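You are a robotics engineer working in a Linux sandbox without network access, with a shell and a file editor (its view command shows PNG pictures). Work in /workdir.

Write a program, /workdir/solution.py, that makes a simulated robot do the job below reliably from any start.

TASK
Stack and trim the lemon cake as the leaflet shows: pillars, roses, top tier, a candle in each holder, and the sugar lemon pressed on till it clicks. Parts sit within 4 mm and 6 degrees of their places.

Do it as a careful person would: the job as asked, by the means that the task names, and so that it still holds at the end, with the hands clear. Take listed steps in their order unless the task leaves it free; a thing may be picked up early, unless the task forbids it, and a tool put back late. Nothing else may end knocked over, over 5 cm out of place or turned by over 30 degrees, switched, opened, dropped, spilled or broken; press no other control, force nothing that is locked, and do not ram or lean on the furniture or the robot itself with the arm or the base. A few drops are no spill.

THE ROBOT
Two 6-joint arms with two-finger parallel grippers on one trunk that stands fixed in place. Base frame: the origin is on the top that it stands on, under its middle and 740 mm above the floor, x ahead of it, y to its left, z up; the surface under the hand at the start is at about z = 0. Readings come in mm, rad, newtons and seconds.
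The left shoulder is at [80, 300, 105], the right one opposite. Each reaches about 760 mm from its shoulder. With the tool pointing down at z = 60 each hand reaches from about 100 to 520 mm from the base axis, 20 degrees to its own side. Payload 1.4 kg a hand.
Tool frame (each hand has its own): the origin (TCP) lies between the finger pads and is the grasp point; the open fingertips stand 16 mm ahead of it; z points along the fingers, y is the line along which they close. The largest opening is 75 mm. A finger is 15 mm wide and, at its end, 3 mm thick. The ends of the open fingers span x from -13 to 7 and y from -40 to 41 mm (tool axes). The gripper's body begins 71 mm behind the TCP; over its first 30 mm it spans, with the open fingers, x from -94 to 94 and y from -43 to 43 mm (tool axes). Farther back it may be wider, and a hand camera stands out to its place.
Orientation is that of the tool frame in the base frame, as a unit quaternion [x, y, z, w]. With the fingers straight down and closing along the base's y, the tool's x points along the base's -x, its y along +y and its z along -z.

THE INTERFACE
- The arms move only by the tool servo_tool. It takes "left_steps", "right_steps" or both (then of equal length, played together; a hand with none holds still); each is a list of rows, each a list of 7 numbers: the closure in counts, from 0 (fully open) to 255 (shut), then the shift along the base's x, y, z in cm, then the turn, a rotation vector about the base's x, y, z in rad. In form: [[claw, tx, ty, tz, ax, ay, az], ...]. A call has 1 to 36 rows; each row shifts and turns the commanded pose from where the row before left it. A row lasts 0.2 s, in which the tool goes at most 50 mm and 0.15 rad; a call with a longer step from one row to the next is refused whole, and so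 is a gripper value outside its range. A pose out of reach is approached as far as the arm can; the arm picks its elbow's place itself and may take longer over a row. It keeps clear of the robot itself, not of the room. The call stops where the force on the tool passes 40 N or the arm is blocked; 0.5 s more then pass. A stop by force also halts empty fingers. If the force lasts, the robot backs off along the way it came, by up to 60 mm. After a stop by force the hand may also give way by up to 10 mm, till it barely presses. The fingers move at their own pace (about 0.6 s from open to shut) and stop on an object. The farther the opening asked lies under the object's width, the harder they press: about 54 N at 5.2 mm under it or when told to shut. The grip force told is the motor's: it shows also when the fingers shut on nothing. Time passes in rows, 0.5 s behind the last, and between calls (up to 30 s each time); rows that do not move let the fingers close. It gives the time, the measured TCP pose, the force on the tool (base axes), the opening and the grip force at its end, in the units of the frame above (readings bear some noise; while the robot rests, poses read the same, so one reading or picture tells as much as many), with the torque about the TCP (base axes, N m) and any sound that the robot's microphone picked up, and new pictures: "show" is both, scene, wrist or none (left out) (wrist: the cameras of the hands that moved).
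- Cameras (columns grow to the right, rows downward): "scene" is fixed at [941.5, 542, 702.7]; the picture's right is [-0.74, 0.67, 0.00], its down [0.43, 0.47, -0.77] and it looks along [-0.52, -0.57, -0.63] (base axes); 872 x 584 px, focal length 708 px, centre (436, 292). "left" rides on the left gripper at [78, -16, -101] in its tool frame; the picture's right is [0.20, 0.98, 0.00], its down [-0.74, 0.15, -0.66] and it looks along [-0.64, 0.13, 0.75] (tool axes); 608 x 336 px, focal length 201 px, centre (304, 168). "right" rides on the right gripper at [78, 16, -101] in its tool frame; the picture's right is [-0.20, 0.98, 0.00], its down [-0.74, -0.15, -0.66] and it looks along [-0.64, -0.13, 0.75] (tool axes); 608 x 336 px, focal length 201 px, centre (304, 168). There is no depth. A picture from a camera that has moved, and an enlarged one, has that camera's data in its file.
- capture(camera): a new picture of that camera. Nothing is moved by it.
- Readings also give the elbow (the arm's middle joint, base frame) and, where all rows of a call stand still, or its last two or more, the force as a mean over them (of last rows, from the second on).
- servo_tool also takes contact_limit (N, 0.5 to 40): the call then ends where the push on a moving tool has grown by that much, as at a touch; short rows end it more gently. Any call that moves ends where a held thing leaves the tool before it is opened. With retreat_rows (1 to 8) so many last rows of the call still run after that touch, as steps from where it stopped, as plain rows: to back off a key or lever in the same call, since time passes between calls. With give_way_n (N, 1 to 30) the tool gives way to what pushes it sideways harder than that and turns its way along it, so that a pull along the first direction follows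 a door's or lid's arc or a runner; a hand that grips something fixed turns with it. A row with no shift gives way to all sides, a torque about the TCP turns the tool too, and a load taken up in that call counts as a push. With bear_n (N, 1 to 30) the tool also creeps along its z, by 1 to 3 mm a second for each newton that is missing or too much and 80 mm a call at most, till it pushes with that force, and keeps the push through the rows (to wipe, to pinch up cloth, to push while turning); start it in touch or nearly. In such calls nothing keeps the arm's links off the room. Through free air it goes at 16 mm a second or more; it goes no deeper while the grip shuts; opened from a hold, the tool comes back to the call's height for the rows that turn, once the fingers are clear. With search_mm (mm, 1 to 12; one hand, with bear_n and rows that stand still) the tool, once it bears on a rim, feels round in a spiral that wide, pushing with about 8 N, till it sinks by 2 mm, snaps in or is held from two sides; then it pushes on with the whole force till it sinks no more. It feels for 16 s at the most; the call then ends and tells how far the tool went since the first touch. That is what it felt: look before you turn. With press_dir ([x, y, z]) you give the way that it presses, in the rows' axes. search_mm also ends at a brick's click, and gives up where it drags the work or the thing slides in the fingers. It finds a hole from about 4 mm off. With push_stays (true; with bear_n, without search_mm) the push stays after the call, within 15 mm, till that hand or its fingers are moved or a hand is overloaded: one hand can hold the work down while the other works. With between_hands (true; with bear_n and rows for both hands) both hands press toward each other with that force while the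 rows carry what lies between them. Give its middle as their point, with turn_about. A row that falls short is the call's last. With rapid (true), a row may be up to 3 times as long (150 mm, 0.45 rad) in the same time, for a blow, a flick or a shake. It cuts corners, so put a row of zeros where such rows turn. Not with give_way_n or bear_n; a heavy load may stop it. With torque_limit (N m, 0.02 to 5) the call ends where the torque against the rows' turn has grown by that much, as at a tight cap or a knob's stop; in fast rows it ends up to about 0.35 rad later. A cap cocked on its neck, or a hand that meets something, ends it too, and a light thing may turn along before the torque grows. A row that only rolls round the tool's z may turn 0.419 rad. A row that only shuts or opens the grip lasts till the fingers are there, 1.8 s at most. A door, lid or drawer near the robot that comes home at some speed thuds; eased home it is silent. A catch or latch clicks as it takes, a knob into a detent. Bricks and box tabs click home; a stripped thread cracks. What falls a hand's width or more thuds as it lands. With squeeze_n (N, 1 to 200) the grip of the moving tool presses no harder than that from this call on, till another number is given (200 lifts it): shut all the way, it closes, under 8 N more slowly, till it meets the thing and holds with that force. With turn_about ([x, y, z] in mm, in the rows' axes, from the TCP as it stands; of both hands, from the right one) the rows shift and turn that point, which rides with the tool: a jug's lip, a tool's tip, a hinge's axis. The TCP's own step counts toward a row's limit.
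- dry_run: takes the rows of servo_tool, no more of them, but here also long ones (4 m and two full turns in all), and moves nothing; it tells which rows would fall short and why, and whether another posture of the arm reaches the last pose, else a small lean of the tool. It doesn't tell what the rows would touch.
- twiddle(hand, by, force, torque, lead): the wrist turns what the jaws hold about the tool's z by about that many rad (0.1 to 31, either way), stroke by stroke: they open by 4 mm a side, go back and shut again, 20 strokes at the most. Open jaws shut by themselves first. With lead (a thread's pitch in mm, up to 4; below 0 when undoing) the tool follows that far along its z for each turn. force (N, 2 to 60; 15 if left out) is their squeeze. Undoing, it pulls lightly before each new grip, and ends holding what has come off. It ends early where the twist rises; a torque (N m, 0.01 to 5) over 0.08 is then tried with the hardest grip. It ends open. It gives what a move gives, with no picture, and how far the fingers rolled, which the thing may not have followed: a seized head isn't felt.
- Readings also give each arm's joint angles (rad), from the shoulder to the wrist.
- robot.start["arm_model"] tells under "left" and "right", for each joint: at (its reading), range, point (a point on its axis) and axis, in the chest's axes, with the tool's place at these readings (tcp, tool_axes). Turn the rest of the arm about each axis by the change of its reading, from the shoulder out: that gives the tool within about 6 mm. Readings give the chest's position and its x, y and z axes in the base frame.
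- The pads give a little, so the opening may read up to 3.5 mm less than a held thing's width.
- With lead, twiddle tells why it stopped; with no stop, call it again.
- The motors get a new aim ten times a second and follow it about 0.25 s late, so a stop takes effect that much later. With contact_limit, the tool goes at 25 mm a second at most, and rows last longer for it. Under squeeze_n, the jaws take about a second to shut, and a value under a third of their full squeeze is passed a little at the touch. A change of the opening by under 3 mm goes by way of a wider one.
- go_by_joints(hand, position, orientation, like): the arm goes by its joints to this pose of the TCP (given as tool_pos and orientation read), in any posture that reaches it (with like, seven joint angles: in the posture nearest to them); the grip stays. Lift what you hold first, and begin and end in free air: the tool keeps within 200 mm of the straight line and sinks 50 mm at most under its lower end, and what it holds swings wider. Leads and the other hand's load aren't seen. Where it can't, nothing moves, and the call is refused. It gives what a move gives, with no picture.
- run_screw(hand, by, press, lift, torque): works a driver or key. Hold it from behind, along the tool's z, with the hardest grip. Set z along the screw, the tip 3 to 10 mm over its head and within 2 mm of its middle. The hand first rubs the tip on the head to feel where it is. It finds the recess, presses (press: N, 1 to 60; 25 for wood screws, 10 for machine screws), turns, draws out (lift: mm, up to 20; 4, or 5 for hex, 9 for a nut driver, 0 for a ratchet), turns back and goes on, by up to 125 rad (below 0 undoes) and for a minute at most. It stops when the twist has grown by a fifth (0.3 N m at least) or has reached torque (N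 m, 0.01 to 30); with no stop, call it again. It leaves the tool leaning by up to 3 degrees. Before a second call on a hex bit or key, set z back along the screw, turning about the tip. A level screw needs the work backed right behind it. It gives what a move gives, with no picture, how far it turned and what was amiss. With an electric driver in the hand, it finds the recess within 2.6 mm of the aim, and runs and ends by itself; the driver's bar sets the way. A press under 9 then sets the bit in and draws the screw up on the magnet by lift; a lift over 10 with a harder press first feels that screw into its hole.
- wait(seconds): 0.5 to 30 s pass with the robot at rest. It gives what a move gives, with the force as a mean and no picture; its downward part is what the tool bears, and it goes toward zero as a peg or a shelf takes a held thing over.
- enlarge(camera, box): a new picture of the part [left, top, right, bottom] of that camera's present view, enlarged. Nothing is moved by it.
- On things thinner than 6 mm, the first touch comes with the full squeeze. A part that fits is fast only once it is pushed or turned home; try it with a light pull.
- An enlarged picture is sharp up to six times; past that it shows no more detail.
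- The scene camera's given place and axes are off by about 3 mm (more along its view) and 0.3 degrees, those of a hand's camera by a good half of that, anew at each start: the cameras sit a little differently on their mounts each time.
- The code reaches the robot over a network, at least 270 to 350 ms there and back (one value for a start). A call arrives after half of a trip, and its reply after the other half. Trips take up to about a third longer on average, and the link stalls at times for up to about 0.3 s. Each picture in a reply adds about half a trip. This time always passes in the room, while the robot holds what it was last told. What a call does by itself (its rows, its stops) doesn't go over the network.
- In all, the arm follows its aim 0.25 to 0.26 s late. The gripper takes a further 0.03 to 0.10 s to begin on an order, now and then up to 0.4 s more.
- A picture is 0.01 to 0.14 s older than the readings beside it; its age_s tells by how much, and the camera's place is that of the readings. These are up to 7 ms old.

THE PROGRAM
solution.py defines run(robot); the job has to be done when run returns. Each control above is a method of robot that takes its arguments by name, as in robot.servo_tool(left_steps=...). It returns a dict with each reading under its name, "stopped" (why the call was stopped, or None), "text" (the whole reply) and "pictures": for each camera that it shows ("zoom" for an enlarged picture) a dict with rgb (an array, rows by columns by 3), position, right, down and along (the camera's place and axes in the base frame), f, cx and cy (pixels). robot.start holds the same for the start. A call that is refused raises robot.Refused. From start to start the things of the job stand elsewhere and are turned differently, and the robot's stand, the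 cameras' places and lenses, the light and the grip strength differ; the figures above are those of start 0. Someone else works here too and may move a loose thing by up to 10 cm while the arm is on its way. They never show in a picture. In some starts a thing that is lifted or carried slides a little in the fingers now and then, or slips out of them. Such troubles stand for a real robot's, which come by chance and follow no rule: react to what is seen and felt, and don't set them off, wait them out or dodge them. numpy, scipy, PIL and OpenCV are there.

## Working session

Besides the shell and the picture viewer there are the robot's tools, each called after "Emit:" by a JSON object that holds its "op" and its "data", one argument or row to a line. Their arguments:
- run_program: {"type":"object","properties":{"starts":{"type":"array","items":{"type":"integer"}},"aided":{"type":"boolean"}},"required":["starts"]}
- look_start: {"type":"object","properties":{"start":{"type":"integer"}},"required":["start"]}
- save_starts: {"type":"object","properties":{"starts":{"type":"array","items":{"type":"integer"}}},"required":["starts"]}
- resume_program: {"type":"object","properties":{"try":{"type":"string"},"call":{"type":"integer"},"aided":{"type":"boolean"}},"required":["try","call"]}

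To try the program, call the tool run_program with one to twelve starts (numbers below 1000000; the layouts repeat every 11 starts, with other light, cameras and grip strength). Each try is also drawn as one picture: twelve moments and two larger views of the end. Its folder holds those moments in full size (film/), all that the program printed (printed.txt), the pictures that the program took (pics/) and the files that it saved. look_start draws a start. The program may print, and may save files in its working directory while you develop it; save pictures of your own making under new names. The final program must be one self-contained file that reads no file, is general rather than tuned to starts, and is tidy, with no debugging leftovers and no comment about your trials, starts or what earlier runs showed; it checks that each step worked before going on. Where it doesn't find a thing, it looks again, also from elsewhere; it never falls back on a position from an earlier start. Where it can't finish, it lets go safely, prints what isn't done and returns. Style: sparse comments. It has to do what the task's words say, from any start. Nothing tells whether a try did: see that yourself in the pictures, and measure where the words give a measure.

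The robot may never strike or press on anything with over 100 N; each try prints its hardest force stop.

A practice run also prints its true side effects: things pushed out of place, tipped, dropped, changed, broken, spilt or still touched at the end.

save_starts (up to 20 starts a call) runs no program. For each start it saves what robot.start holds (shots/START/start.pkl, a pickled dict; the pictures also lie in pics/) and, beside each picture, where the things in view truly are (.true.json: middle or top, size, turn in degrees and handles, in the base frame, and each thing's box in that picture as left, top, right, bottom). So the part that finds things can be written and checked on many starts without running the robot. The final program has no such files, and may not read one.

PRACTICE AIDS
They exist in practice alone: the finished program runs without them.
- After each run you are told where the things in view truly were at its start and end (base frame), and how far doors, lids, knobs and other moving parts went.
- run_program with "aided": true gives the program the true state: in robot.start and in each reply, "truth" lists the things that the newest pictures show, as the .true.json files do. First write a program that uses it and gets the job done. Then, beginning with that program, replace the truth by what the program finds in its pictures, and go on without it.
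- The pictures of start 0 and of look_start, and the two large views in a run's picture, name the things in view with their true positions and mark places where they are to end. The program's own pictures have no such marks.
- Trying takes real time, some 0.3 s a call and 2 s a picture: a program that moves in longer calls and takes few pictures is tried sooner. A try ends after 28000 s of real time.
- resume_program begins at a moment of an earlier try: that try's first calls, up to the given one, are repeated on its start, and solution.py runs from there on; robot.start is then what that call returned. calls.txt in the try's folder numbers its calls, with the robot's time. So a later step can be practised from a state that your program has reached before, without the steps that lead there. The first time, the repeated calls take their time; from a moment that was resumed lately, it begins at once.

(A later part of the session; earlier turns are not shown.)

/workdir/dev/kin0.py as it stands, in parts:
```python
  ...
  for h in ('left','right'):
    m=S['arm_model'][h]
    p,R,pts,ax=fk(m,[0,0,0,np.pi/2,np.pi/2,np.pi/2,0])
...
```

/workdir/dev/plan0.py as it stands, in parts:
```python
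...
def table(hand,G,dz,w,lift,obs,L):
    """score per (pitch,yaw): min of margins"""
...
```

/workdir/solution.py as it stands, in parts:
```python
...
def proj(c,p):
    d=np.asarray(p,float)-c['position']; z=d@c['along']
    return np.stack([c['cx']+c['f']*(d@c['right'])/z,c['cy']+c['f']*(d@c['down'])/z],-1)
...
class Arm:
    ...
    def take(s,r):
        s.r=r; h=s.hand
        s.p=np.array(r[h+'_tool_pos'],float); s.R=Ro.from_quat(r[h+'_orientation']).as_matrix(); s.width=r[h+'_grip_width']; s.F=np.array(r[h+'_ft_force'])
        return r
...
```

View /workdir/v/a.png

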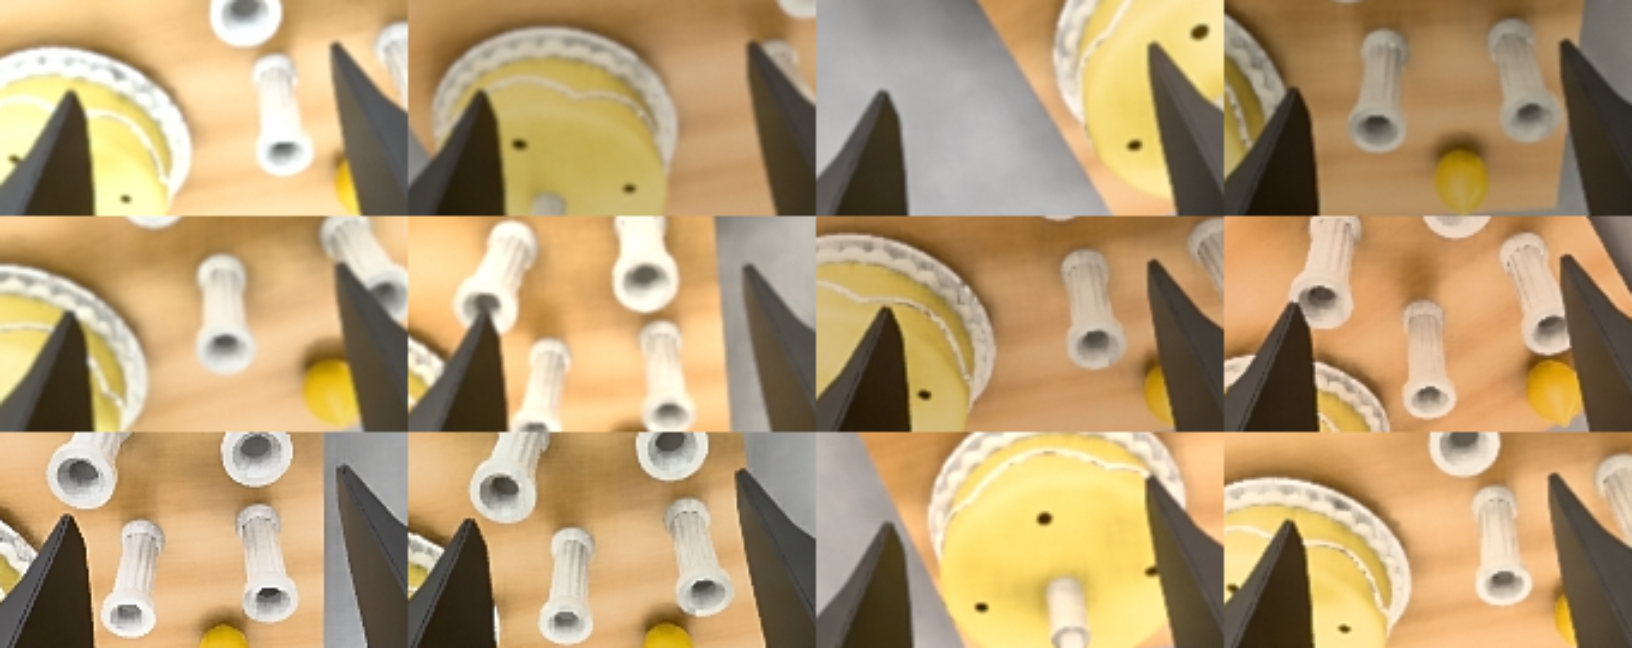

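```bash
mkdir -p /workdir/src; cd /workdir; cat > src/a_geom.py <<'E'
"""Stacks and trims the lemon cake: pillars, roses, top tier, holders with candles, sugar lemon.

Outlines in the pictures keep one estimate of where the things and the hands truly are. Every part is
carried along a planned, collision-free way, lined up over its place by sight and checked afterwards.
Lengths are in mm, angles in rad.
"""
import itertools

import cv2
import numpy as np
from scipy.spatial import ConvexHull
from scipy.spatial.transform import Rotation

HANDS = ('left', 'right')
UP = np.array([0., 0., 1.])


class Trouble(Exception):
    """A step that did not work."""


# ---------------------------------------------------------------- geometry

def norm(v):
    return np.linalg.norm(v, axis=-1)


def turn(axis, angle):
    c, s = np.cos(angle), np.sin(angle)
    i, j = (axis + 1) % 3, (axis + 2) % 3
    R = np.zeros(np.shape(angle) + (3, 3))
    R[..., axis, axis], R[..., i, i], R[..., j, j], R[..., j, i], R[..., i, j] = 1, c, c, s, -s
    return R


def frame(p, R=np.eye(3)):
    T = np.zeros(np.broadcast_shapes(np.shape(p)[:-1], R.shape[:-2]) + (4, 4))
    T[..., :3, :3], T[..., :3, 3], T[..., 3, 3] = R, p, 1
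    return T


def inverse(T):
    R = np.swapaxes(T[..., :3, :3], -1, -2)
    return frame(-(R @ T[..., :3, 3:])[..., 0], R)


def nudge(x):
    """The frame of a shift and a rotation vector."""
    return frame(x[..., :3], Rotation.from_rotvec(x[..., 3:]).as_matrix())


def planar(x):
    """The frame of a place and a turn on the table."""
    return frame(np.asarray(x, float) * [1, 1, 0], turn(2, np.asarray(x)[..., 2]))


def apply(T, points):
    return points @ np.swapaxes(T[..., :3, :3], -1, -2) + T[..., None, :3, 3]


def rotvec(R):
    return Rotation.from_matrix(R).as_rotvec()


def raised(T, height):
    return frame(np.multiply.outer(height, UP)) @ T


def ring(radius, count, z, first=0.):
    a = first + 2 * np.pi * np.arange(count) / count
    return np.c_[radius * np.cos(a), radius * np.sin(a), np.full(count, float(z))]


def grid(xs, ys, zs):
    return np.array(list(itertools.product(xs, ys, zs)), float)


def aimed(heading, pitch):
    """Tool axes that close level, with the fingers `pitch` off straight down toward `heading`."""
    return turn(2, heading) @ turn(1, np.pi - pitch)


# ---------------------------------------------------------------- the arms

UPPER_ARM, FOREARM, ELBOW_BEND = 264., 252.24, 0.2402
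SHOULDER, TCP = np.array([20., 0., 105.]), np.array([44., 0., 166.3])
JOINT_LOW = np.array([-2.5, -0.15, 0.5, -1.536, -1.536, -2.059])
JOINT_HIGH = np.array([2.5, 2.059, 3.054, 1.536, 1.536, 2.059])


def links(q):
    """Elbow, wrist and wrist centre in the arm's own plane, and the tool's axes there."""
    def along(length, angle):
        return length * np.stack([np.sin(angle), 0 * angle, np.cos(angle)], -1)
    lean = q[..., 1] + q[..., 2] + q[..., 3]
    elbow = SHOULDER + along(UPPER_ARM, q[..., 1])
    wrist = elbow + along(FOREARM, q[..., 1] + q[..., 2] - ELBOW_BEND)
    return elbow, wrist, wrist + along(74, lean), turn(1, lean) @ turn(0, -q[..., 4]) @ turn(2, q[..., 5])


def forward(base, q):
    _, _, centre, R = links(q)
    return frame(base, turn(2, q[..., 0])) @ frame(centre + R @ TCP, R)


def backward(base, T):
    """Joint angles for a tool frame; a pose out of reach gives a straight arm."""
    centre = T[..., :3, 3] - T[..., :3, :3] @ TCP - base
    swing = np.arctan2(centre[..., 1], centre[..., 0])
    R = turn(2, -swing) @ T[..., :3, :3]
    lean = np.pi - np.arctan2(R[..., 0, 2], -R[..., 2, 2])
    side = np.arcsin(np.clip(R[..., 1, 2], -1, 1))
    out = norm(centre[..., :2]) - 74 * np.sin(lean) - SHOULDER[0]
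    up = centre[..., 2] - 74 * np.cos(lean) - SHOULDER[2]
    bend = np.arccos(np.clip((out ** 2 + up ** 2 - UPPER_ARM ** 2 - FOREARM ** 2) / (2 * UPPER_ARM * FOREARM), -1, 1))
    lift = np.arctan2(out, up) - np.arctan2(FOREARM * np.sin(bend), UPPER_ARM + FOREARM * np.cos(bend))
    rest = turn(0, side) @ turn(1, -lean) @ R
    elbow = bend + ELBOW_BEND
    return np.stack([swing, lift, elbow, lean - lift - elbow, side, np.arctan2(rest[..., 1, 0], rest[..., 0, 0])], -1)


def weight_arms(q):
    """How hard its own weight turns the shoulder, elbow and two wrist joints."""
    elbow, wrist, centre, R = links(q)
    e, w, hand = elbow[..., 0], wrist[..., 0], centre[..., 0] + 25 * R[..., 0, 2]
    side = -60 * np.sin(q[..., 4]) * np.cos(q[..., 1] + q[..., 2] + q[..., 3])
    return np.stack([1.2 * hand + 1.15 * e + w / 2 - 57, 1.2 * hand - 1.7 * e + w / 2, 1.2 * (hand - w), side], -1) / 1000


def camera_mount(hand):
    s = 1 if hand == 'left' else -1
    axes = np.array([[.203 * s, .9792, 0], [-.7387, .1528 * s, -.6565], [-.6428, .1336 * s, .7543]]).T
    return frame([77.3, -16.2 * s, -100.1], Rotation.from_matrix(axes).as_matrix())


# ---------------------------------------------------------------- the things

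class Piece:
    """A convex bit of a thing. `slop` tells how far its real outline may lie off this one."""

    def __init__(self, colour, slop, points, solid=None):
        self.colour, self.slop, self.points = colour, slop, points
        self.faces = None if solid is None else np.unique(ConvexHull(solid).equations.round(5), axis=0)


def lathe(colour, slop, *profile):
    """A piece turned about z from (radius, height) pairs."""
    radii, heights = np.array(profile, float).T
    count = 96 if radii.max() > 30 else 32
    piece = Piece(colour, slop, np.vstack([ring(r, count, z) for r, z in profile]),
                  np.vstack([ring(r, count // 3, z) for r, z in profile]))
    piece.drum = (radii.max(), heights.min(), heights.max())
    return piece


def holes(radius, places):
    return [Piece('dark', .1, p + ring(radius, 24, .05)) for p in places]


def slab(colour, slop, points):
    return Piece(colour, slop, points, points)


PILLAR_HOLES, ROSE_HOLES = ring(40, 4, 66, np.pi / 4), ring(70, 6, 66)
PILLAR_STOCK = grid((-27.5, 27.5), (-30, 30), [37])
ROSE_STOCK = grid((-70, 0, 70), (-25, 25), [25])
HOLDER_STOCK = grid((-82.5, -27.5, 27.5, 82.5), [78], [25])
CANDLE_STOCK = grid((-82.5, -27.5, 27.5, 82.5), [128], [6])
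TIER_TOP, TIER_PEG, PILLAR_HEIGHT, CUP_FLOOR, POST_TOP = 45., 8., 55., 3., 26.
HOLDER_HOLES = ring(34, 4, TIER_TOP)
TIER_STOCK, LEMON_STOCK = np.array([-132.5, -40, 37 + TIER_PEG]), np.array([-4., -99., 37.])
BOARDS = {'tray': np.array([[-119.5, -52, 0], [119.5, 155, 25]]), 'block': np.array([[-200., -125, 0], [58, 83, 37]])}

SHAPES = {
    'cake': [lathe('yellow', .6, (90, 5), (90, 61), (88.5, 64.5), (85, 66)), lathe(None, 1, (105, 0), (105, 3)),
             *holes(5.3, PILLAR_HOLES), *holes(2.95, ROSE_HOLES)],
    'tray': [slab('wood', .4, grid(*BOARDS['tray'].T)), *holes(2.95, ROSE_STOCK), *holes(2.95, HOLDER_STOCK),
             *holes(4.5, CANDLE_STOCK + 19 * UP)],
    'block': [slab('wood', .4, grid(*BOARDS['block'].T)), *holes(5.3, PILLAR_STOCK)],
    'pillar': [lathe('white', .15, (1.2, -30), (4.9, -21), (4.9, 2)),
               lathe('white', .15, (10.5, 0), (10.5, 4), (8.5, 7)),
               lathe('white', .3, (8.4, 5), (7.6, 47)),
               lathe('white', .15, (7.6, 45), (10.5, 50), (10.5, PILLAR_HEIGHT))],
    'rose': [lathe('white', .15, (.8, -18), (2.5, -13.5), (2.5, 1)),
             lathe('green', 1.2, (5, 0), (9.5, 2), (9.5, 3)),
             lathe('pink', .6, (8, 3), (11, 7), (11.8, 11)),
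             lathe('pink', .6, (8.3, 9), (8.3, 14.5)),
             lathe('pink', .5, (4.2, 13), (4.2, 18))],
    'holder': [lathe('teal', .15, (.8, -18), (2.5, -13.5), (2.5, 1)),
               lathe('teal', .15, (6, 0), (8.2, 2), (8.3, 13))],
    'candle': [lathe('blue', .15, (2, 0), (3.4, 1.2), (4, 3), (4, 59), (1.5, 64)), lathe(None, 1, (.6, 63), (.6, 70))],
    'tier': [lathe('white', .3, (58, 0), (58, 3)),
             lathe('yellow', .6, (50, 3), (50, 41), (48.8, 43.8), (46, TIER_TOP)),
             lathe('white', .15, (7, 43), (7, TIER_TOP + POST_TOP)),
             lathe('white', .2, (4.2, 69), (4.2, 80), (2.5, 82)), *holes(2.95, HOLDER_HOLES)],
    'lemon': [lathe('yellow', .4, (7, 0), (12, 5), (14.5, 11), (15, 16), (14, 22), (11, 28), (6, 34), (2, 39))],
}


def finger_pieces(width):
    rows = [(16, -6, 7, 3), (-10, -29, 7, 7.5), (-40, -56, 7, 17.5)]
    return [slab('dark', .4, np.vstack([grid((x0, x1), (s * width / 2, s * (width / 2 + thick)), [z])
                                        for z, x0, x1, thick in pair]))
            for s in (-1, 1) for pair in (rows[:2], rows[1:])]


class Slot:
    """A place for one kind of part on a carrier (cake, tier, tray or block)."""

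    def __init__(self, kind, carrier, place, filled=False):
        self.kind, self.carrier, self.local, self.filled = kind, carrier, frame(place), filled
E
cat > src/b_world.py <<'E'


# ---------------------------------------------------------------- pictures

HUES = {'yellow': (50, 10), 'wood': (31, 9), 'pink': (345, 17), 'teal': (173, 18), 'blue': (220, 15), 'green': (95, 30)}


def likeness(colour, rgb):
    """How much pixels look like a colour, from 0 to 1."""
    hsv = cv2.cvtColor(np.float32(rgb).reshape(1, -1, 3) / 255, cv2.COLOR_RGB2HSV)[0].T.reshape((3,) + rgb.shape[:-1])
    if colour == 'white':
        return np.clip((.42 - hsv[1]) / .2, 0.1, 1) * np.clip((hsv[2] - .15) / .2, 0, 1)
    middle, width = HUES[colour]
    off = (hsv[0] - middle + 180) % 360 - 180
    return np.exp(-(off / width) ** 4) * np.clip((hsv[1] - .15) / .12, 0, 1) * np.clip((hsv[2] - .04) / .08, 0, 1)


def project(picture, seen):
    """Pixels of points given in the camera's axes."""
    return picture['f'] * seen[..., :2] / np.maximum(seen[..., 2:], 1) + [picture['cx'] - .5, picture['cy'] - .5]


def sample(image, pixels):
    pixels = np.float32(pixels)
    return cv2.remap(image, pixels[..., 0], pixels[..., 1], cv2.INTER_LINEAR, borderMode=cv2.BORDER_REPLICATE)


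def in_picture(picture, pixels, margin):
    return np.all((pixels > margin) & (pixels < np.array(picture['rgb'].shape[1::-1]) - margin - 1), axis=-1)


def outline(picture, piece, T):
    """Evenly spread points of a piece's outline, in the camera's axes, and their outward directions."""
    seen = apply(T, piece.points)
    seen = seen[seen[:, 2] > 8]
    if len(seen) < 3:
        return None
    pixels = project(picture, seen)
    hull = cv2.convexHull(np.float32(pixels), returnPoints=False)[:, 0]
    after = np.roll(hull, -1)
    step = pixels[after] - pixels[hull]
    length = norm(step)
    ends = np.cumsum(length)
    spacing = np.clip(ends[-1] / 40, 3, 12)
    marks = np.arange(spacing / 2, min(ends[-1], 6e4), spacing)
    k = np.searchsorted(ends, marks)
    a, b = seen[hull[k]], seen[after[k]]
    t = (1 - (ends[k] - marks) / length[k])[:, None]
    t = t / b[:, 2:] / (t / b[:, 2:] + (1 - t) / a[:, 2:])
    return a + t * (b - a), step[k, ::-1] * [1, -1] / length[k, None], pixels.min(0), pixels.max(0)


def hidden_by(piece, T, seen):
    """Which of the points lie behind or inside a piece."""
    normals = piece.faces[:, :3] @ T[:3, :3].T
    offset = piece.faces[:, 3] - normals @ T[:3, 3]
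    rate = seen @ normals.T
    cross = -offset / np.where(abs(rate) < 1e-9, 1e-9, rate)
    enter, leave = np.where(rate < 0, cross, 0).max(1), np.where(rate >= 0, cross, 9).min(1)
    return (enter < leave) & (enter < 1 - .2 / norm(seen))


def edge_profiles(picture, pixels, normals, colours, reach):
    """Per outline point, how well an edge of its colour fits at each step along its normal, and where exactly."""
    image = cv2.GaussianBlur(np.float32(picture['rgb']), (0, 0), .8)
    steps = np.arange(-reach - 3, reach + 4.)
    line = pixels[:, None] + steps[:, None] * normals[:, None]
    rgb = sum(sample(image, line + k * normals[:, None, ::-1] * [1, -1]) for k in (-1, 0, 1)) / 3
    slope = norm(rgb[:, 4:-2] - rgb[:, 2:-4]) / 2
    before, after = np.roll(slope, 1, 1), np.roll(slope, -1, 1)
    peak = (slope >= before) & (slope > after) & in_picture(picture, line[:, 3:-3], 2)
    where = steps[3:-3] + np.clip((after - before) / (4 * slope - 2 * before - 2 * after + 1e-6), -.5, .5)
    fit = peak * slope ** 2 / (slope ** 2 + 20)
    for colour in set(colours):
        rows = colours == colour
        if colour == 'dark':
            light = rgb[rows].sum(-1) + 15
            fit[rows] *= np.clip(4 * (1 - light[:, :-6] / light[:, 6:]), 0, 1)
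        else:
            like = likeness(colour, rgb[rows])
            fit[rows] *= like[:, :-6] * (1 - .7 * like[:, 6:])
    return fit, where


def best_shift(fit, A, rng):
    """The draw `a` of unit Gaussians whose outline shifts `A @ a` meet the most edges."""
    left, size, right = np.linalg.svd(A, full_matrices=False)
    keep = size > .3 * np.sqrt(len(A)) * min(1, size[0] / np.sqrt(len(A)) / 3)
    B, reach = (left * size)[:, keep], fit.shape[1] // 2
    mean, spread = np.zeros(keep.sum()), 1.3 * np.eye(keep.sum())
    blur = max(1.2, norm(B).mean() / 4)
    gaps = np.subtract.outer(np.arange(fit.shape[1]), np.arange(fit.shape[1]))
    rows = np.arange(len(B)) * fit.shape[1]
    for stage in range(9):
        soft = np.minimum(fit @ np.exp(-.5 * (gaps / blur) ** 2), 1).ravel()
        draws = mean + rng.normal(size=(2500 if stage == 0 else 500, len(mean))) @ spread
        draws[0] = mean
        at = np.clip(np.rint(draws @ B.T).astype(int) + reach, 0, 2 * reach)
        score = soft[at + rows].mean(1) * 80 - .5 * (draws ** 2).sum(1)
        elite = draws[np.argsort(-score)[:40]]
        mean = elite[0]
        spread = (elite - elite.mean(0)) / np.sqrt(len(elite))
        spread = 1.2 * np.linalg.cholesky(spread.T @ spread + 1e-6 * np.eye(len(mean))).T
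        blur = max(1.2, blur * .75)
    return mean @ right[keep]


# ---------------------------------------------------------------- the estimate

def six(shift, angle):
    return [shift] * 3 + [angle] * 3


ARM_DOUBT = [.035] * 6 + [.02] * 4 + [.0012]
WOBBLE = np.array(six(.7, .004))
BACKLASH = .0023


class World:
    """Where everything is: one Gaussian estimate, improved by the outlines in each picture."""

    def __init__(self, start):
        self.base = {h: np.array(start['arm_model'][h]['point'][0], float) * [1, 1, 0] for h in HANDS}
        doubts = {'scene': six(3, .005), **{name: [1, 1, .01] for name in ('cake', 'tray', 'block', 'tier', 'lemon')}}
        for h in HANDS:
            doubts.update({('arm', h): ARM_DOUBT, ('mount', h): six(1.5, .003), ('wobble', h): WOBBLE,
                           ('held', h): six(1, .01)})
        ends = np.cumsum([len(d) for d in doubts.values()])
        self.at = {key: slice(end - len(d), end) for (key, d), end in zip(doubts.items(), ends)}
        self.x, self.P = np.zeros(ends[-1]), np.diag(np.concatenate(list(doubts.values())) ** 2)
        self.rng = np.random.default_rng(0)
        self.q, self.width, self.slack = {}, {}, {h: 0. for h in HANDS}
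        self.held = {}
        self.leaflet = None
        self.stock = {'pillar': [Slot('pillar', 'block', p, True) for p in PILLAR_STOCK],
                      'rose': [Slot('rose', 'tray', p, True) for p in ROSE_STOCK],
                      'holder': [Slot('holder', 'tray', p, True) for p in HOLDER_STOCK],
                      'candle': [Slot('candle', 'tray', p, True) for p in CANDLE_STOCK],
                      'tier': [Slot('tier', 'block', TIER_STOCK, True)],
                      'lemon': [Slot('lemon', 'block', LEMON_STOCK, True)]}
        self.goal = {'pillar': [Slot('pillar', 'cake', p) for p in PILLAR_HOLES],
                     'rose': [Slot('rose', 'cake', p) for p in ROSE_HOLES],
                     'holder': [Slot('holder', 'tier', p) for p in HOLDER_HOLES],
                     'candle': [Slot('candle', 'tier', p + CUP_FLOOR * UP) for p in HOLDER_HOLES],
                     'tier': [Slot('tier', 'cake', (66 + PILLAR_HEIGHT) * UP)],
                     'lemon': [Slot('lemon', 'tier', (TIER_TOP + POST_TOP) * UP)]}
        self.read(start)

    def slots(self, kind=None):
        return [s for k in self.stock if kind in (None, k) for s in self.stock[k] + self.goal[k]]

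    def reset(self, key, value, doubt):
        k = self.at[key]
        self.x[k], self.P[k], self.P[:, k] = value, 0, 0
        self.P[k, k] = np.diag(np.square(doubt))

    def loosen(self, key, doubt):
        self.P[self.at[key], self.at[key]] += np.diag(np.square(doubt))

    def read(self, reply):
        for h in HANDS:
            axes = Rotation.from_quat(reply[h + '_orientation']).as_matrix()
            q = backward(self.base[h], frame(reply[h + '_tool_pos'], axes))
            step = q - self.q.get(h, q)
            self.q[h], self.width[h] = q, reply[h + '_grip_width']
            self.slack[h] = np.clip(self.slack[h] + step[0] / BACKLASH, -1, 1)
            k, kept = self.at['wobble', h], np.exp(-norm(step) / .6)
            self.x[k] *= kept
            self.P[k] *= kept
            self.P[:, k] *= kept
            self.loosen(('wobble', h), WOBBLE * np.sqrt(1 - kept ** 2))

    def bent(self, hand, q, x):
        """The true joint angles for those that the motors read."""
        e = x[..., self.at['arm', hand]]
        true = q + e[..., :6]
        true[..., 1:5] += e[..., 6:10] * weight_arms(q)
        true[..., 0] -= (BACKLASH + e[..., 10]) * self.slack[hand]
        return true

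    def tool(self, hand, x=None):
        x = self.x if x is None else x
        return forward(self.base[hand], self.bent(hand, self.q[hand], x)) @ nudge(x[..., self.at['wobble', hand]])

    def joints(self, hand, T):
        """The motor readings at which the tool truly stands at T."""
        q = true = backward(self.base[hand], T @ inverse(nudge(self.x[self.at['wobble', hand]])))
        for _ in range(3):
            q = q + true - self.bent(hand, q, self.x)
        return q

    def lens(self, hand, x=None):
        """A hand's camera in its tool frame."""
        return camera_mount(hand) @ nudge((self.x if x is None else x)[..., self.at['mount', hand]])

    def camera(self, name, picture, x=None):
        x = self.x if x is None else x
        if name in HANDS:
            return self.tool(name, x) @ self.lens(name, x)
        axes = np.array([picture['right'], picture['down'], picture['along']]).T
        return frame(picture['position'], axes) @ nudge(x[..., self.at['scene']])

    def in_hand(self, hand, x=None):
        """The held part in the tool frame."""
        x = self.x if x is None else x
        return self.lens(hand, x) @ self.held[hand][1] @ nudge(x[..., self.at['held', hand]])

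    def take(self, hand, kind, grip, doubt):
        self.held[hand] = kind, inverse(self.lens(hand)) @ grip
        self.reset(('held', hand), 0, doubt)

    def pose(self, thing, x=None):
        """The frame of a carrier, of the part in a slot, of a hand's fingers or of what it holds."""
        x = self.x if x is None else x
        if isinstance(thing, Slot):
            T = self.pose(thing.carrier, x) @ thing.local
            return T @ planar(x[..., self.at[thing.kind]]) if thing.filled and thing.kind in self.at else T
        if thing == 'tier':
            return self.pose(self.goal['tier'][0] if self.goal['tier'][0].filled else self.stock['tier'][0], x)
        if thing in HANDS:
            return self.tool(thing, x)
        if isinstance(thing, tuple):
            return self.tool(thing[1], x) @ self.in_hand(thing[1], x)
        return planar(x[..., self.at[thing]])

    def things(self, camera=None):
        found = [(name, SHAPES[name]) for name in ('cake', 'tray', 'block')]
        found += [(slot, SHAPES[slot.kind]) for slot in self.slots() if slot.filled]
        if camera in HANDS:
            found.append((camera, finger_pieces(self.width[camera] + (GIVE if camera in self.held else 0))))
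            if camera in self.held:
                found.append((('held', camera), SHAPES[self.held[camera][0]]))
        return found

    def outlines(self, name, picture, x, things):
        """The outline points that a camera should see, each with its thing and piece."""
        view = inverse(self.camera(name, picture, x))
        drawn = []
        for index, (thing, pieces) in enumerate(things):
            T = view @ self.pose(thing, x)
            for piece in pieces:
                line = outline(picture, piece, T)
                if line and np.all(line[3] > 0) and np.all(line[2] < picture['rgb'].shape[1::-1]):
                    drawn.append((index, piece, T, line))
        if not drawn:
            return None
        owner = np.concatenate([np.full(len(d[3][0]), k) for k, d in enumerate(drawn)])
        seen, normals = (np.vstack([d[3][k] for d in drawn]) for k in (0, 1))
        pixels = project(picture, seen)
        colours = np.array([d[1].colour or '' for d in drawn])[owner]
        keep = in_picture(picture, pixels, 3) & (colours != '')
        inner = seen - np.c_[normals, np.zeros(len(seen))] * seen[:, 2:] / picture['f']
        for k, (_, piece, T, (_, _, low, high)) in enumerate(drawn):
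            near = keep & (owner != k) & np.all((pixels > low - 2) & (pixels < high + 2), axis=1)
            if piece.faces is not None and near.any():
                flat = np.array([d[1].faces is None for d in drawn])[owner[near]]
                keep[near] = ~hidden_by(piece, T, np.where(flat[:, None], seen[near], (seen[near] + inner[near]) / 2))
        owner = owner[keep]
        return dict(seen=seen[keep], pixels=pixels[keep], normals=normals[keep], colours=colours[keep], owner=owner,
                    thing=np.array([d[0] for d in drawn])[owner], slop=np.array([d[1].slop for d in drawn])[owner])

    def sensitivity(self, name, picture, x, root, things, lines):
        """How far each outline point moves along its normal for each column of `root`."""
        states = np.vstack([x, x + 1e-3 * root.T])
        views = inverse(self.camera(name, picture, states))
        seen, normals = lines['seen'], lines['normals']
        pull = picture['f'] * np.c_[normals, -(normals * seen[:, :2]).sum(1) / seen[:, 2]] / seen[:, 2:]
        A = np.zeros((len(seen), root.shape[1]))
        for index in np.unique(lines['thing']):
            rows = lines['thing'] == index
            T = views @ self.pose(things[index][0], states)
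            change = (T[1:] - T[0]) @ inverse(T[0]) * 1e3
            A[rows] = np.einsum('ni,sij,nj->ns', pull[rows], change[:, :3], np.c_[seen[rows], np.ones(rows.sum())])
        return A

    def observe(self, name, picture, only=None):
        """Fits the outlines to a picture; tells for each thing the share of its outline found, and its size."""
        if name in HANDS:
            self.loosen(('wobble', name), six(.15, .001))
        things = self.things(name)
        doubt = np.sqrt(np.diag(self.P))
        values, vectors = np.linalg.eigh(self.P / np.outer(doubt, doubt))
        root = doubt[:, None] * vectors * np.sqrt(np.maximum(values, 1e-12))
        a = np.zeros(len(self.x))
        for sweep in range(4):
            x = self.x + root @ a
            lines = self.outlines(name, picture, x, things)
            if lines is None or len(lines['seen']) < 12:
                return {}
            A = self.sensitivity(name, picture, x, root, things, lines)
            slop = np.hypot(.3, lines['slop'] * picture['f'] / lines['seen'][:, 2])
            reach = int(np.clip(4 * np.percentile(norm(A), 90), 8, 150)) if sweep == 0 else 10
            fit, where = edge_profiles(picture, lines['pixels'], lines['normals'], lines['colours'], reach)
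            fit *= np.array([only is None or thing in only for thing, _ in things])[lines['thing'], None]
            counts = np.bincount(lines['owner'])[lines['owner']]
            if sweep == 0:
                riding = np.array([isinstance(thing, tuple) for thing, _ in things])[lines['thing']]
                fingers = np.array([thing in HANDS for thing, _ in things])[lines['thing']]
                free = np.eye(len(a))
                for rows in (fingers, ~riding & ~fingers, riding):
                    rows = np.flatnonzero(rows & (fit.max(1) > 0))
                    if len(rows) > 10:
                        rows = self.rng.permutation(rows)[:300]
                        ahead = np.rint(A[rows] @ a).astype(int)
                        moved = fit[rows[:, None], np.clip(np.arange(fit.shape[1]) + ahead[:, None], 0, 2 * reach)]
                        a = a + free @ best_shift(moved, A[rows] @ free, self.rng)
                        known = A[rows] @ free / np.sqrt(len(rows)) * 3
                        free = free @ np.linalg.inv(np.linalg.cholesky(np.eye(len(a)) + known.T @ known)).T
                continue
            start = a
            for width in ((4, 3, 2), (2, 1.5, 1), (1, 1))[sweep - 1]:
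                gate = np.hypot(width, 1.5 * slop)
                match = fit * np.exp(-.5 * ((where - (A @ (a - start))[:, None]) / gate[:, None]) ** 2)
                best = match.argmax(1)
                rows = np.arange(len(best))
                target, found = where[rows, best] + A @ start, match[rows, best]
                weight = found / (found + .25) * np.minimum(1, 8 / counts) / slop ** 2
                information = np.eye(len(a)) + A.T @ (weight[:, None] * A)
                a = np.linalg.solve(information, A.T @ (weight * target))
        self.x = self.x + root @ a
        self.P = root @ np.linalg.solve(information, root.T)
        self.last = lines, things, target - A @ a, found, norm(a)
        return {things[k][0]: ((found[lines['thing'] == k] > .1).mean(), (lines['thing'] == k).sum())
                for k in np.unique(lines['thing'])}
E
sed -i 's/^BACKLASH = .0023/BACKLASH = .0023\nGIVE = 1./' src/b_world.py
cat > dev/build.sh <<'E'
#!/bin/bash
# build.sh [extra files...] -> solution.py ; dev/core.py is always the plain program
cd /workdir; cat src/[a-z]_*.py > dev/core.py; cat dev/core.py "$@" > solution.py
E
cat > dev/dbg.py <<'E'


def overlay(world, picture, label='', scale=1.):
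    im = cv2.resize(picture['rgb'][..., ::-1], None, fx=scale, fy=scale, interpolation=cv2.INTER_CUBIC)
    if getattr(world, 'last', None):
        lines, things, res, found, _ = world.last
        for p, f in zip(lines['pixels'], found):
            c = (0, 255, 0) if f > .1 else (0, 0, 255)
            cv2.circle(im, tuple(int(v) for v in ((p + .5) * scale - .5) * 16), 14, c, -1, cv2.LINE_AA, 4)
    cv2.putText(im, label, (4, 14), 0, .45, (255, 0, 255), 1)
    return im


def tag(t):
    if isinstance(t, Slot):
        return '%s@%s%d,%d' % (t.kind[:3], t.carrier[:2], *t.local[:2, 3])
    return t if isinstance(t, str) else 'held'


def brief(seen):
    return ' '.join('%s:%.2f/%d' % (tag(k), *v) for k, v in seen.items())
E
cat > dev/off.py <<'E'
import sys,json,glob,pickle,time; sys.path.insert(0,'/workdir/dev')
from core import *
exec(open('/workdir/dev/dbg.py').read())
np.set_printoptions(precision=2,suppress=True,linewidth=200)
def load(f):
    c={k:np.array(v) if isinstance(v,list) else v for k,v in json.load(open(f[:-4]+'.json')).items()}; c['rgb']=cv2.imread(f)[...,::-1].copy(); return c
def start(s): return pickle.load(open(f'/workdir/shots/{s}/start.pkl','rb'))
def truth(s):
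    T=json.load(open(f'/workdir/shots/{s}/pics/000_scene.true.json'))['things']; g=lambda n:[t for t in T if t['name']==n]
    f=lambda n:np.r_[np.mean([t['centre'] for t in g(n)],0)[:2],np.radians(g(n)[0]['yaw'])]
    return dict(cake=f('bottom cake tier'),block=f('cake pillar'),tray=f('sugar rose'))
def fake(S,h,c,w):
    T=frame(c['position'],np.array([c['right'],c['down'],c['along']]).T)@inverse(camera_mount(h)); r=dict(S)
    r[h+'_tool_pos']=T[:3,3]; r[h+'_orientation']=Rotation.from_matrix(T[:3,:3]).as_quat(); r[h+'_grip_width']=w; return r
def sheet(ims,cols,out='/workdir/v/a.png'):
    h=max(i.shape[0] for i in ims); w=max(i.shape[1] for i in ims); M=np.zeros(((len(ims)+cols-1)//cols*h,cols*w,3),np.uint8)
    for k,i in enumerate(ims): M[k//cols*h:k//cols*h+i.shape[0],k%cols*w:k%cols*w+i.shape[1]]=i
    cv2.imwrite(out,M)
E
cat src/[a-z]_*.py > dev/core.py
cat > dev/t.py <<'E'
from off import *
S=start(2); W=World(S)
for k,v in truth(2).items(): W.reset(k,v,[3,3,.02])
ims=[]
for n,w in [(5,30),(8,30),(12,30),(16,30),(20,30),(24,30),(27,30),(62,36),(69,36),(89,28),(96,28),(117,22)]:
    c=load(f'runs/006_start2/pics/{n:03d}_zoom.png'); W.read(fake(S,'left',c,w)); t=time.time(); r=W.observe('left',c); print(n,round(time.time()-t,2),round(W.last[4],1),brief(r)[:150]); ims.append(overlay(W,c,str(n)))
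print(np.degrees(W.x[W.at['arm','left']]),W.x[W.at['mount','left']],W.x[W.at['cake']],W.x[W.at['tray']]); sheet(ims,3)
E
python dev/t.py
```

```text
5 0.17 4.1 cake:0.98/246 block:0.56/25 pil@bl-27,-30:1.00/10 pil@bl27,-30:1.00/22 tie@bl-132,-40:0.58/12 lem@bl-4,-99:0.88/33 left:0.60/5
8 0.09 3.0 cake:1.00/217 block:0.47/17 left:1.00/4
12 0.09 2.7 cake:0.99/252 block:0.56/16 lem@bl-4,-99:1.00/12 left:0.74/54
16 0.07 1.7 cake:1.00/223 block:0.76/29 pil@bl-27,-30:1.00/1 pil@bl-27,30:0.92/12 pil@bl27,-30:1.00/31 pil@bl27,30:0.90/21 lem@bl-4,-99:1.00/5 left:1.00/4
20 0.09 1.9 cake:1.00/202 tray:0.96/27 ros@tr-70,-25:0.69/67 left:0.00/4
24 0.08 2.8 cake:0.98/233 block:0.62/13 lem@bl-4,-99:0.72/29 left:0.82/33
27 0.08 1.2 cake:1.00/250 block:0.54/13 left:1.00/4
62 0.09 3.2 tray:1.00/38 ros@tr-70,-25:0.97/88 ros@tr-70,25:1.00/52 ros@tr0,-25:0.93/86 left:0.57/51
69 0.09 1.0 tray:0.40/72 ros@tr-70,-25:0.92/89 ros@tr-70,25:0.88/89 ros@tr0,-25:0.88/49 left:0.80/50
89 0.12 2.4 tray:0.98/46 ros@tr-70,-25:0.71/52 ros@tr-70,25:0.93/83 ros@tr0,-25:0.57/23 ros@tr0,25:0.89/81 ros@tr70,-25:0.89/63 ros@tr70,25:0.88/32 hol@tr-82,78:0
96 0.1 1.4 tray:1.00/60 ros@tr-70,25:0.88/40 ros@tr0,25:0.73/11 hol@tr-82,78:0.55/40 hol@tr-27,78:0.45/33 can@tr-82,128:0.91/32 left:0.92/36
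117 0.12 2.1 tray:0.94/83 ros@tr-70,-25:0.86/64 ros@tr-70,25:0.95/74 ros@tr0,-25:0.88/43 ros@tr0,25:0.81/63 ros@tr70,-25:0.86/59 ros@tr70,25:0.93/60 hol@tr-82,78:0
[-0.46 -0.57 -0.9  -0.55 -0.15  4.09  0.77  0.94  0.75 -0.   -0.04] [ 0.32 -0.41  0.65  0.   -0.   -0.  ] [401.19 140.88   1.52] [460.39 412.47   1.4 ]
```

View /workdir/v/a.png

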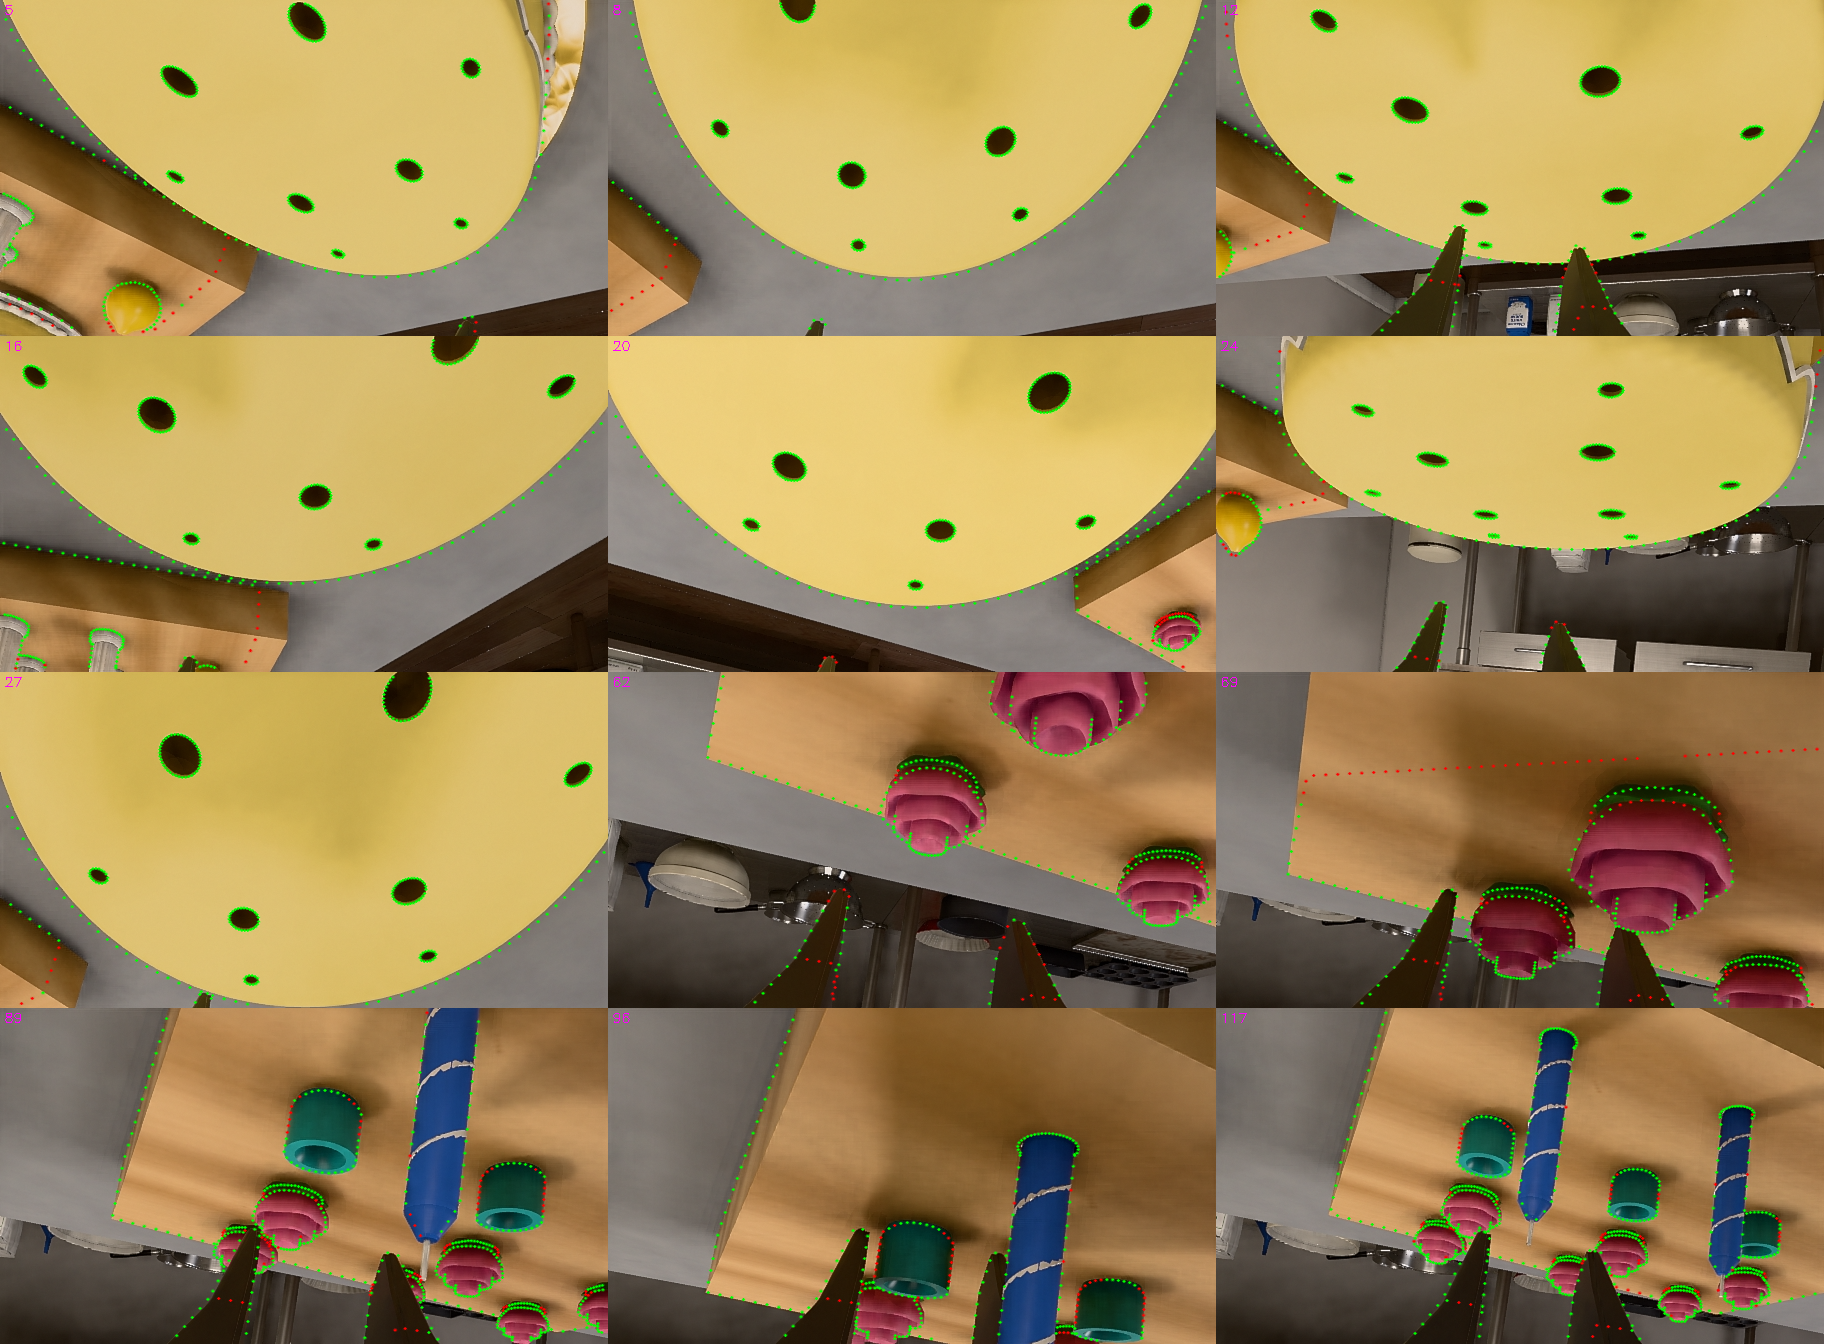

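```bash
cd /workdir
cat > dev/t.py <<'E'
from off import *
c=load('runs/003_start1/pics/001_zoom.png'); a=np.radians(-7.1)
U,V=np.meshgrid(np.arange(-210,210.),np.arange(0,297.))
P=np.array([289.2,-29.9,0])+U[...,None]*[-np.sin(a),np.cos(a),0]+V[...,None]*[-np.cos(a)*.503,-np.sin(a)*.503,.864]
C=frame(c['position'],np.array([c['right'],c['down'],c['along']]).T)
T=sample(c['rgb'],project(c,apply(inverse(C),P))); m=(likeness('yellow',T)>.3)&(T[...,2]<.72*T[...,0])
m=cv2.morphologyEx(m.astype(np.uint8),cv2.MORPH_CLOSE,np.ones((9,9))); n,l,st,ce=cv2.connectedComponentsWithStats(m)
for i in range(1,n):
    if st[i,4]>150: print((round(ce[i,0]-210),round(ce[i,1]),round(2*U[l==i].std()),round(2*V[l==i].std())),end=', ')
E
python dev/t.py
python - <<'E'
import re
s=open('/workdir/src/a_geom.py').read()
s=s.replace("""def slab(colour, slop, points):
    return Piece(colour, slop, points, points)
""","""def board(low, high):
    rim = grid(np.linspace(low[0], high[0], 21), np.linspace(low[1], high[1], 21), (low[2], high[2]))
    return Piece('wood', .4, rim, grid(*zip(low, high)))
""")
s=s.replace("slab('wood', .4, grid(*BOARDS['tray'].T))","board(*BOARDS['tray'])").replace("slab('wood', .4, grid(*BOARDS['block'].T))","board(*BOARDS['block'])")
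s=s[:s.index("def finger_pieces")]+'''def finger_pieces(width):
    rows = [(16, -6, 7, 3), (-8, -27, 7, 7.2), (-10, -29, 7, 7.5), (-40, -56, 7, 17.5)]
    corners = [np.vstack([grid((x0, x1), (s * width / 2, s * (width / 2 + thick)), [z]) for z, x0, x1, thick in pair])
               for s in (-1, 1) for pair in (rows[::2], rows[1::2])]
    return [Piece('dark', .4, points, points) for points in corners]


'''+s[s.index("class Slot"):]
s=s.replace("[[-200., -125, 0], [58, 83, 37]]","[[-200., -145, 0], [58, 63, 37]]").replace("(90, 5), (90, 61), (88.5, 64.5), (85, 66)","(89, 5), (89, 60), (87.3, 64.2), (83, 66)").replace("(6, 0), (8.2, 2), (8.3, 13)","(6, 0), (7.8, 2), (7.8, 13)")
open('/workdir/src/a_geom.py','w').write(s)
E
```

```text
(96, 38, 34, 34), (-103, 37, 26, 33), (-52, 114, 23, 23), (-152, 102, 25, 10), (47, 113, 19, 23), (-151, 135, 7, 8), (-112, 171, 6, 8), (149, 206, 22, 31), (49, 205, 31, 24), (-51, 206, 28, 24), (-150, 215, 39, 31), (190, 254, 8, 6), (-110, 259, 8, 6), 
```

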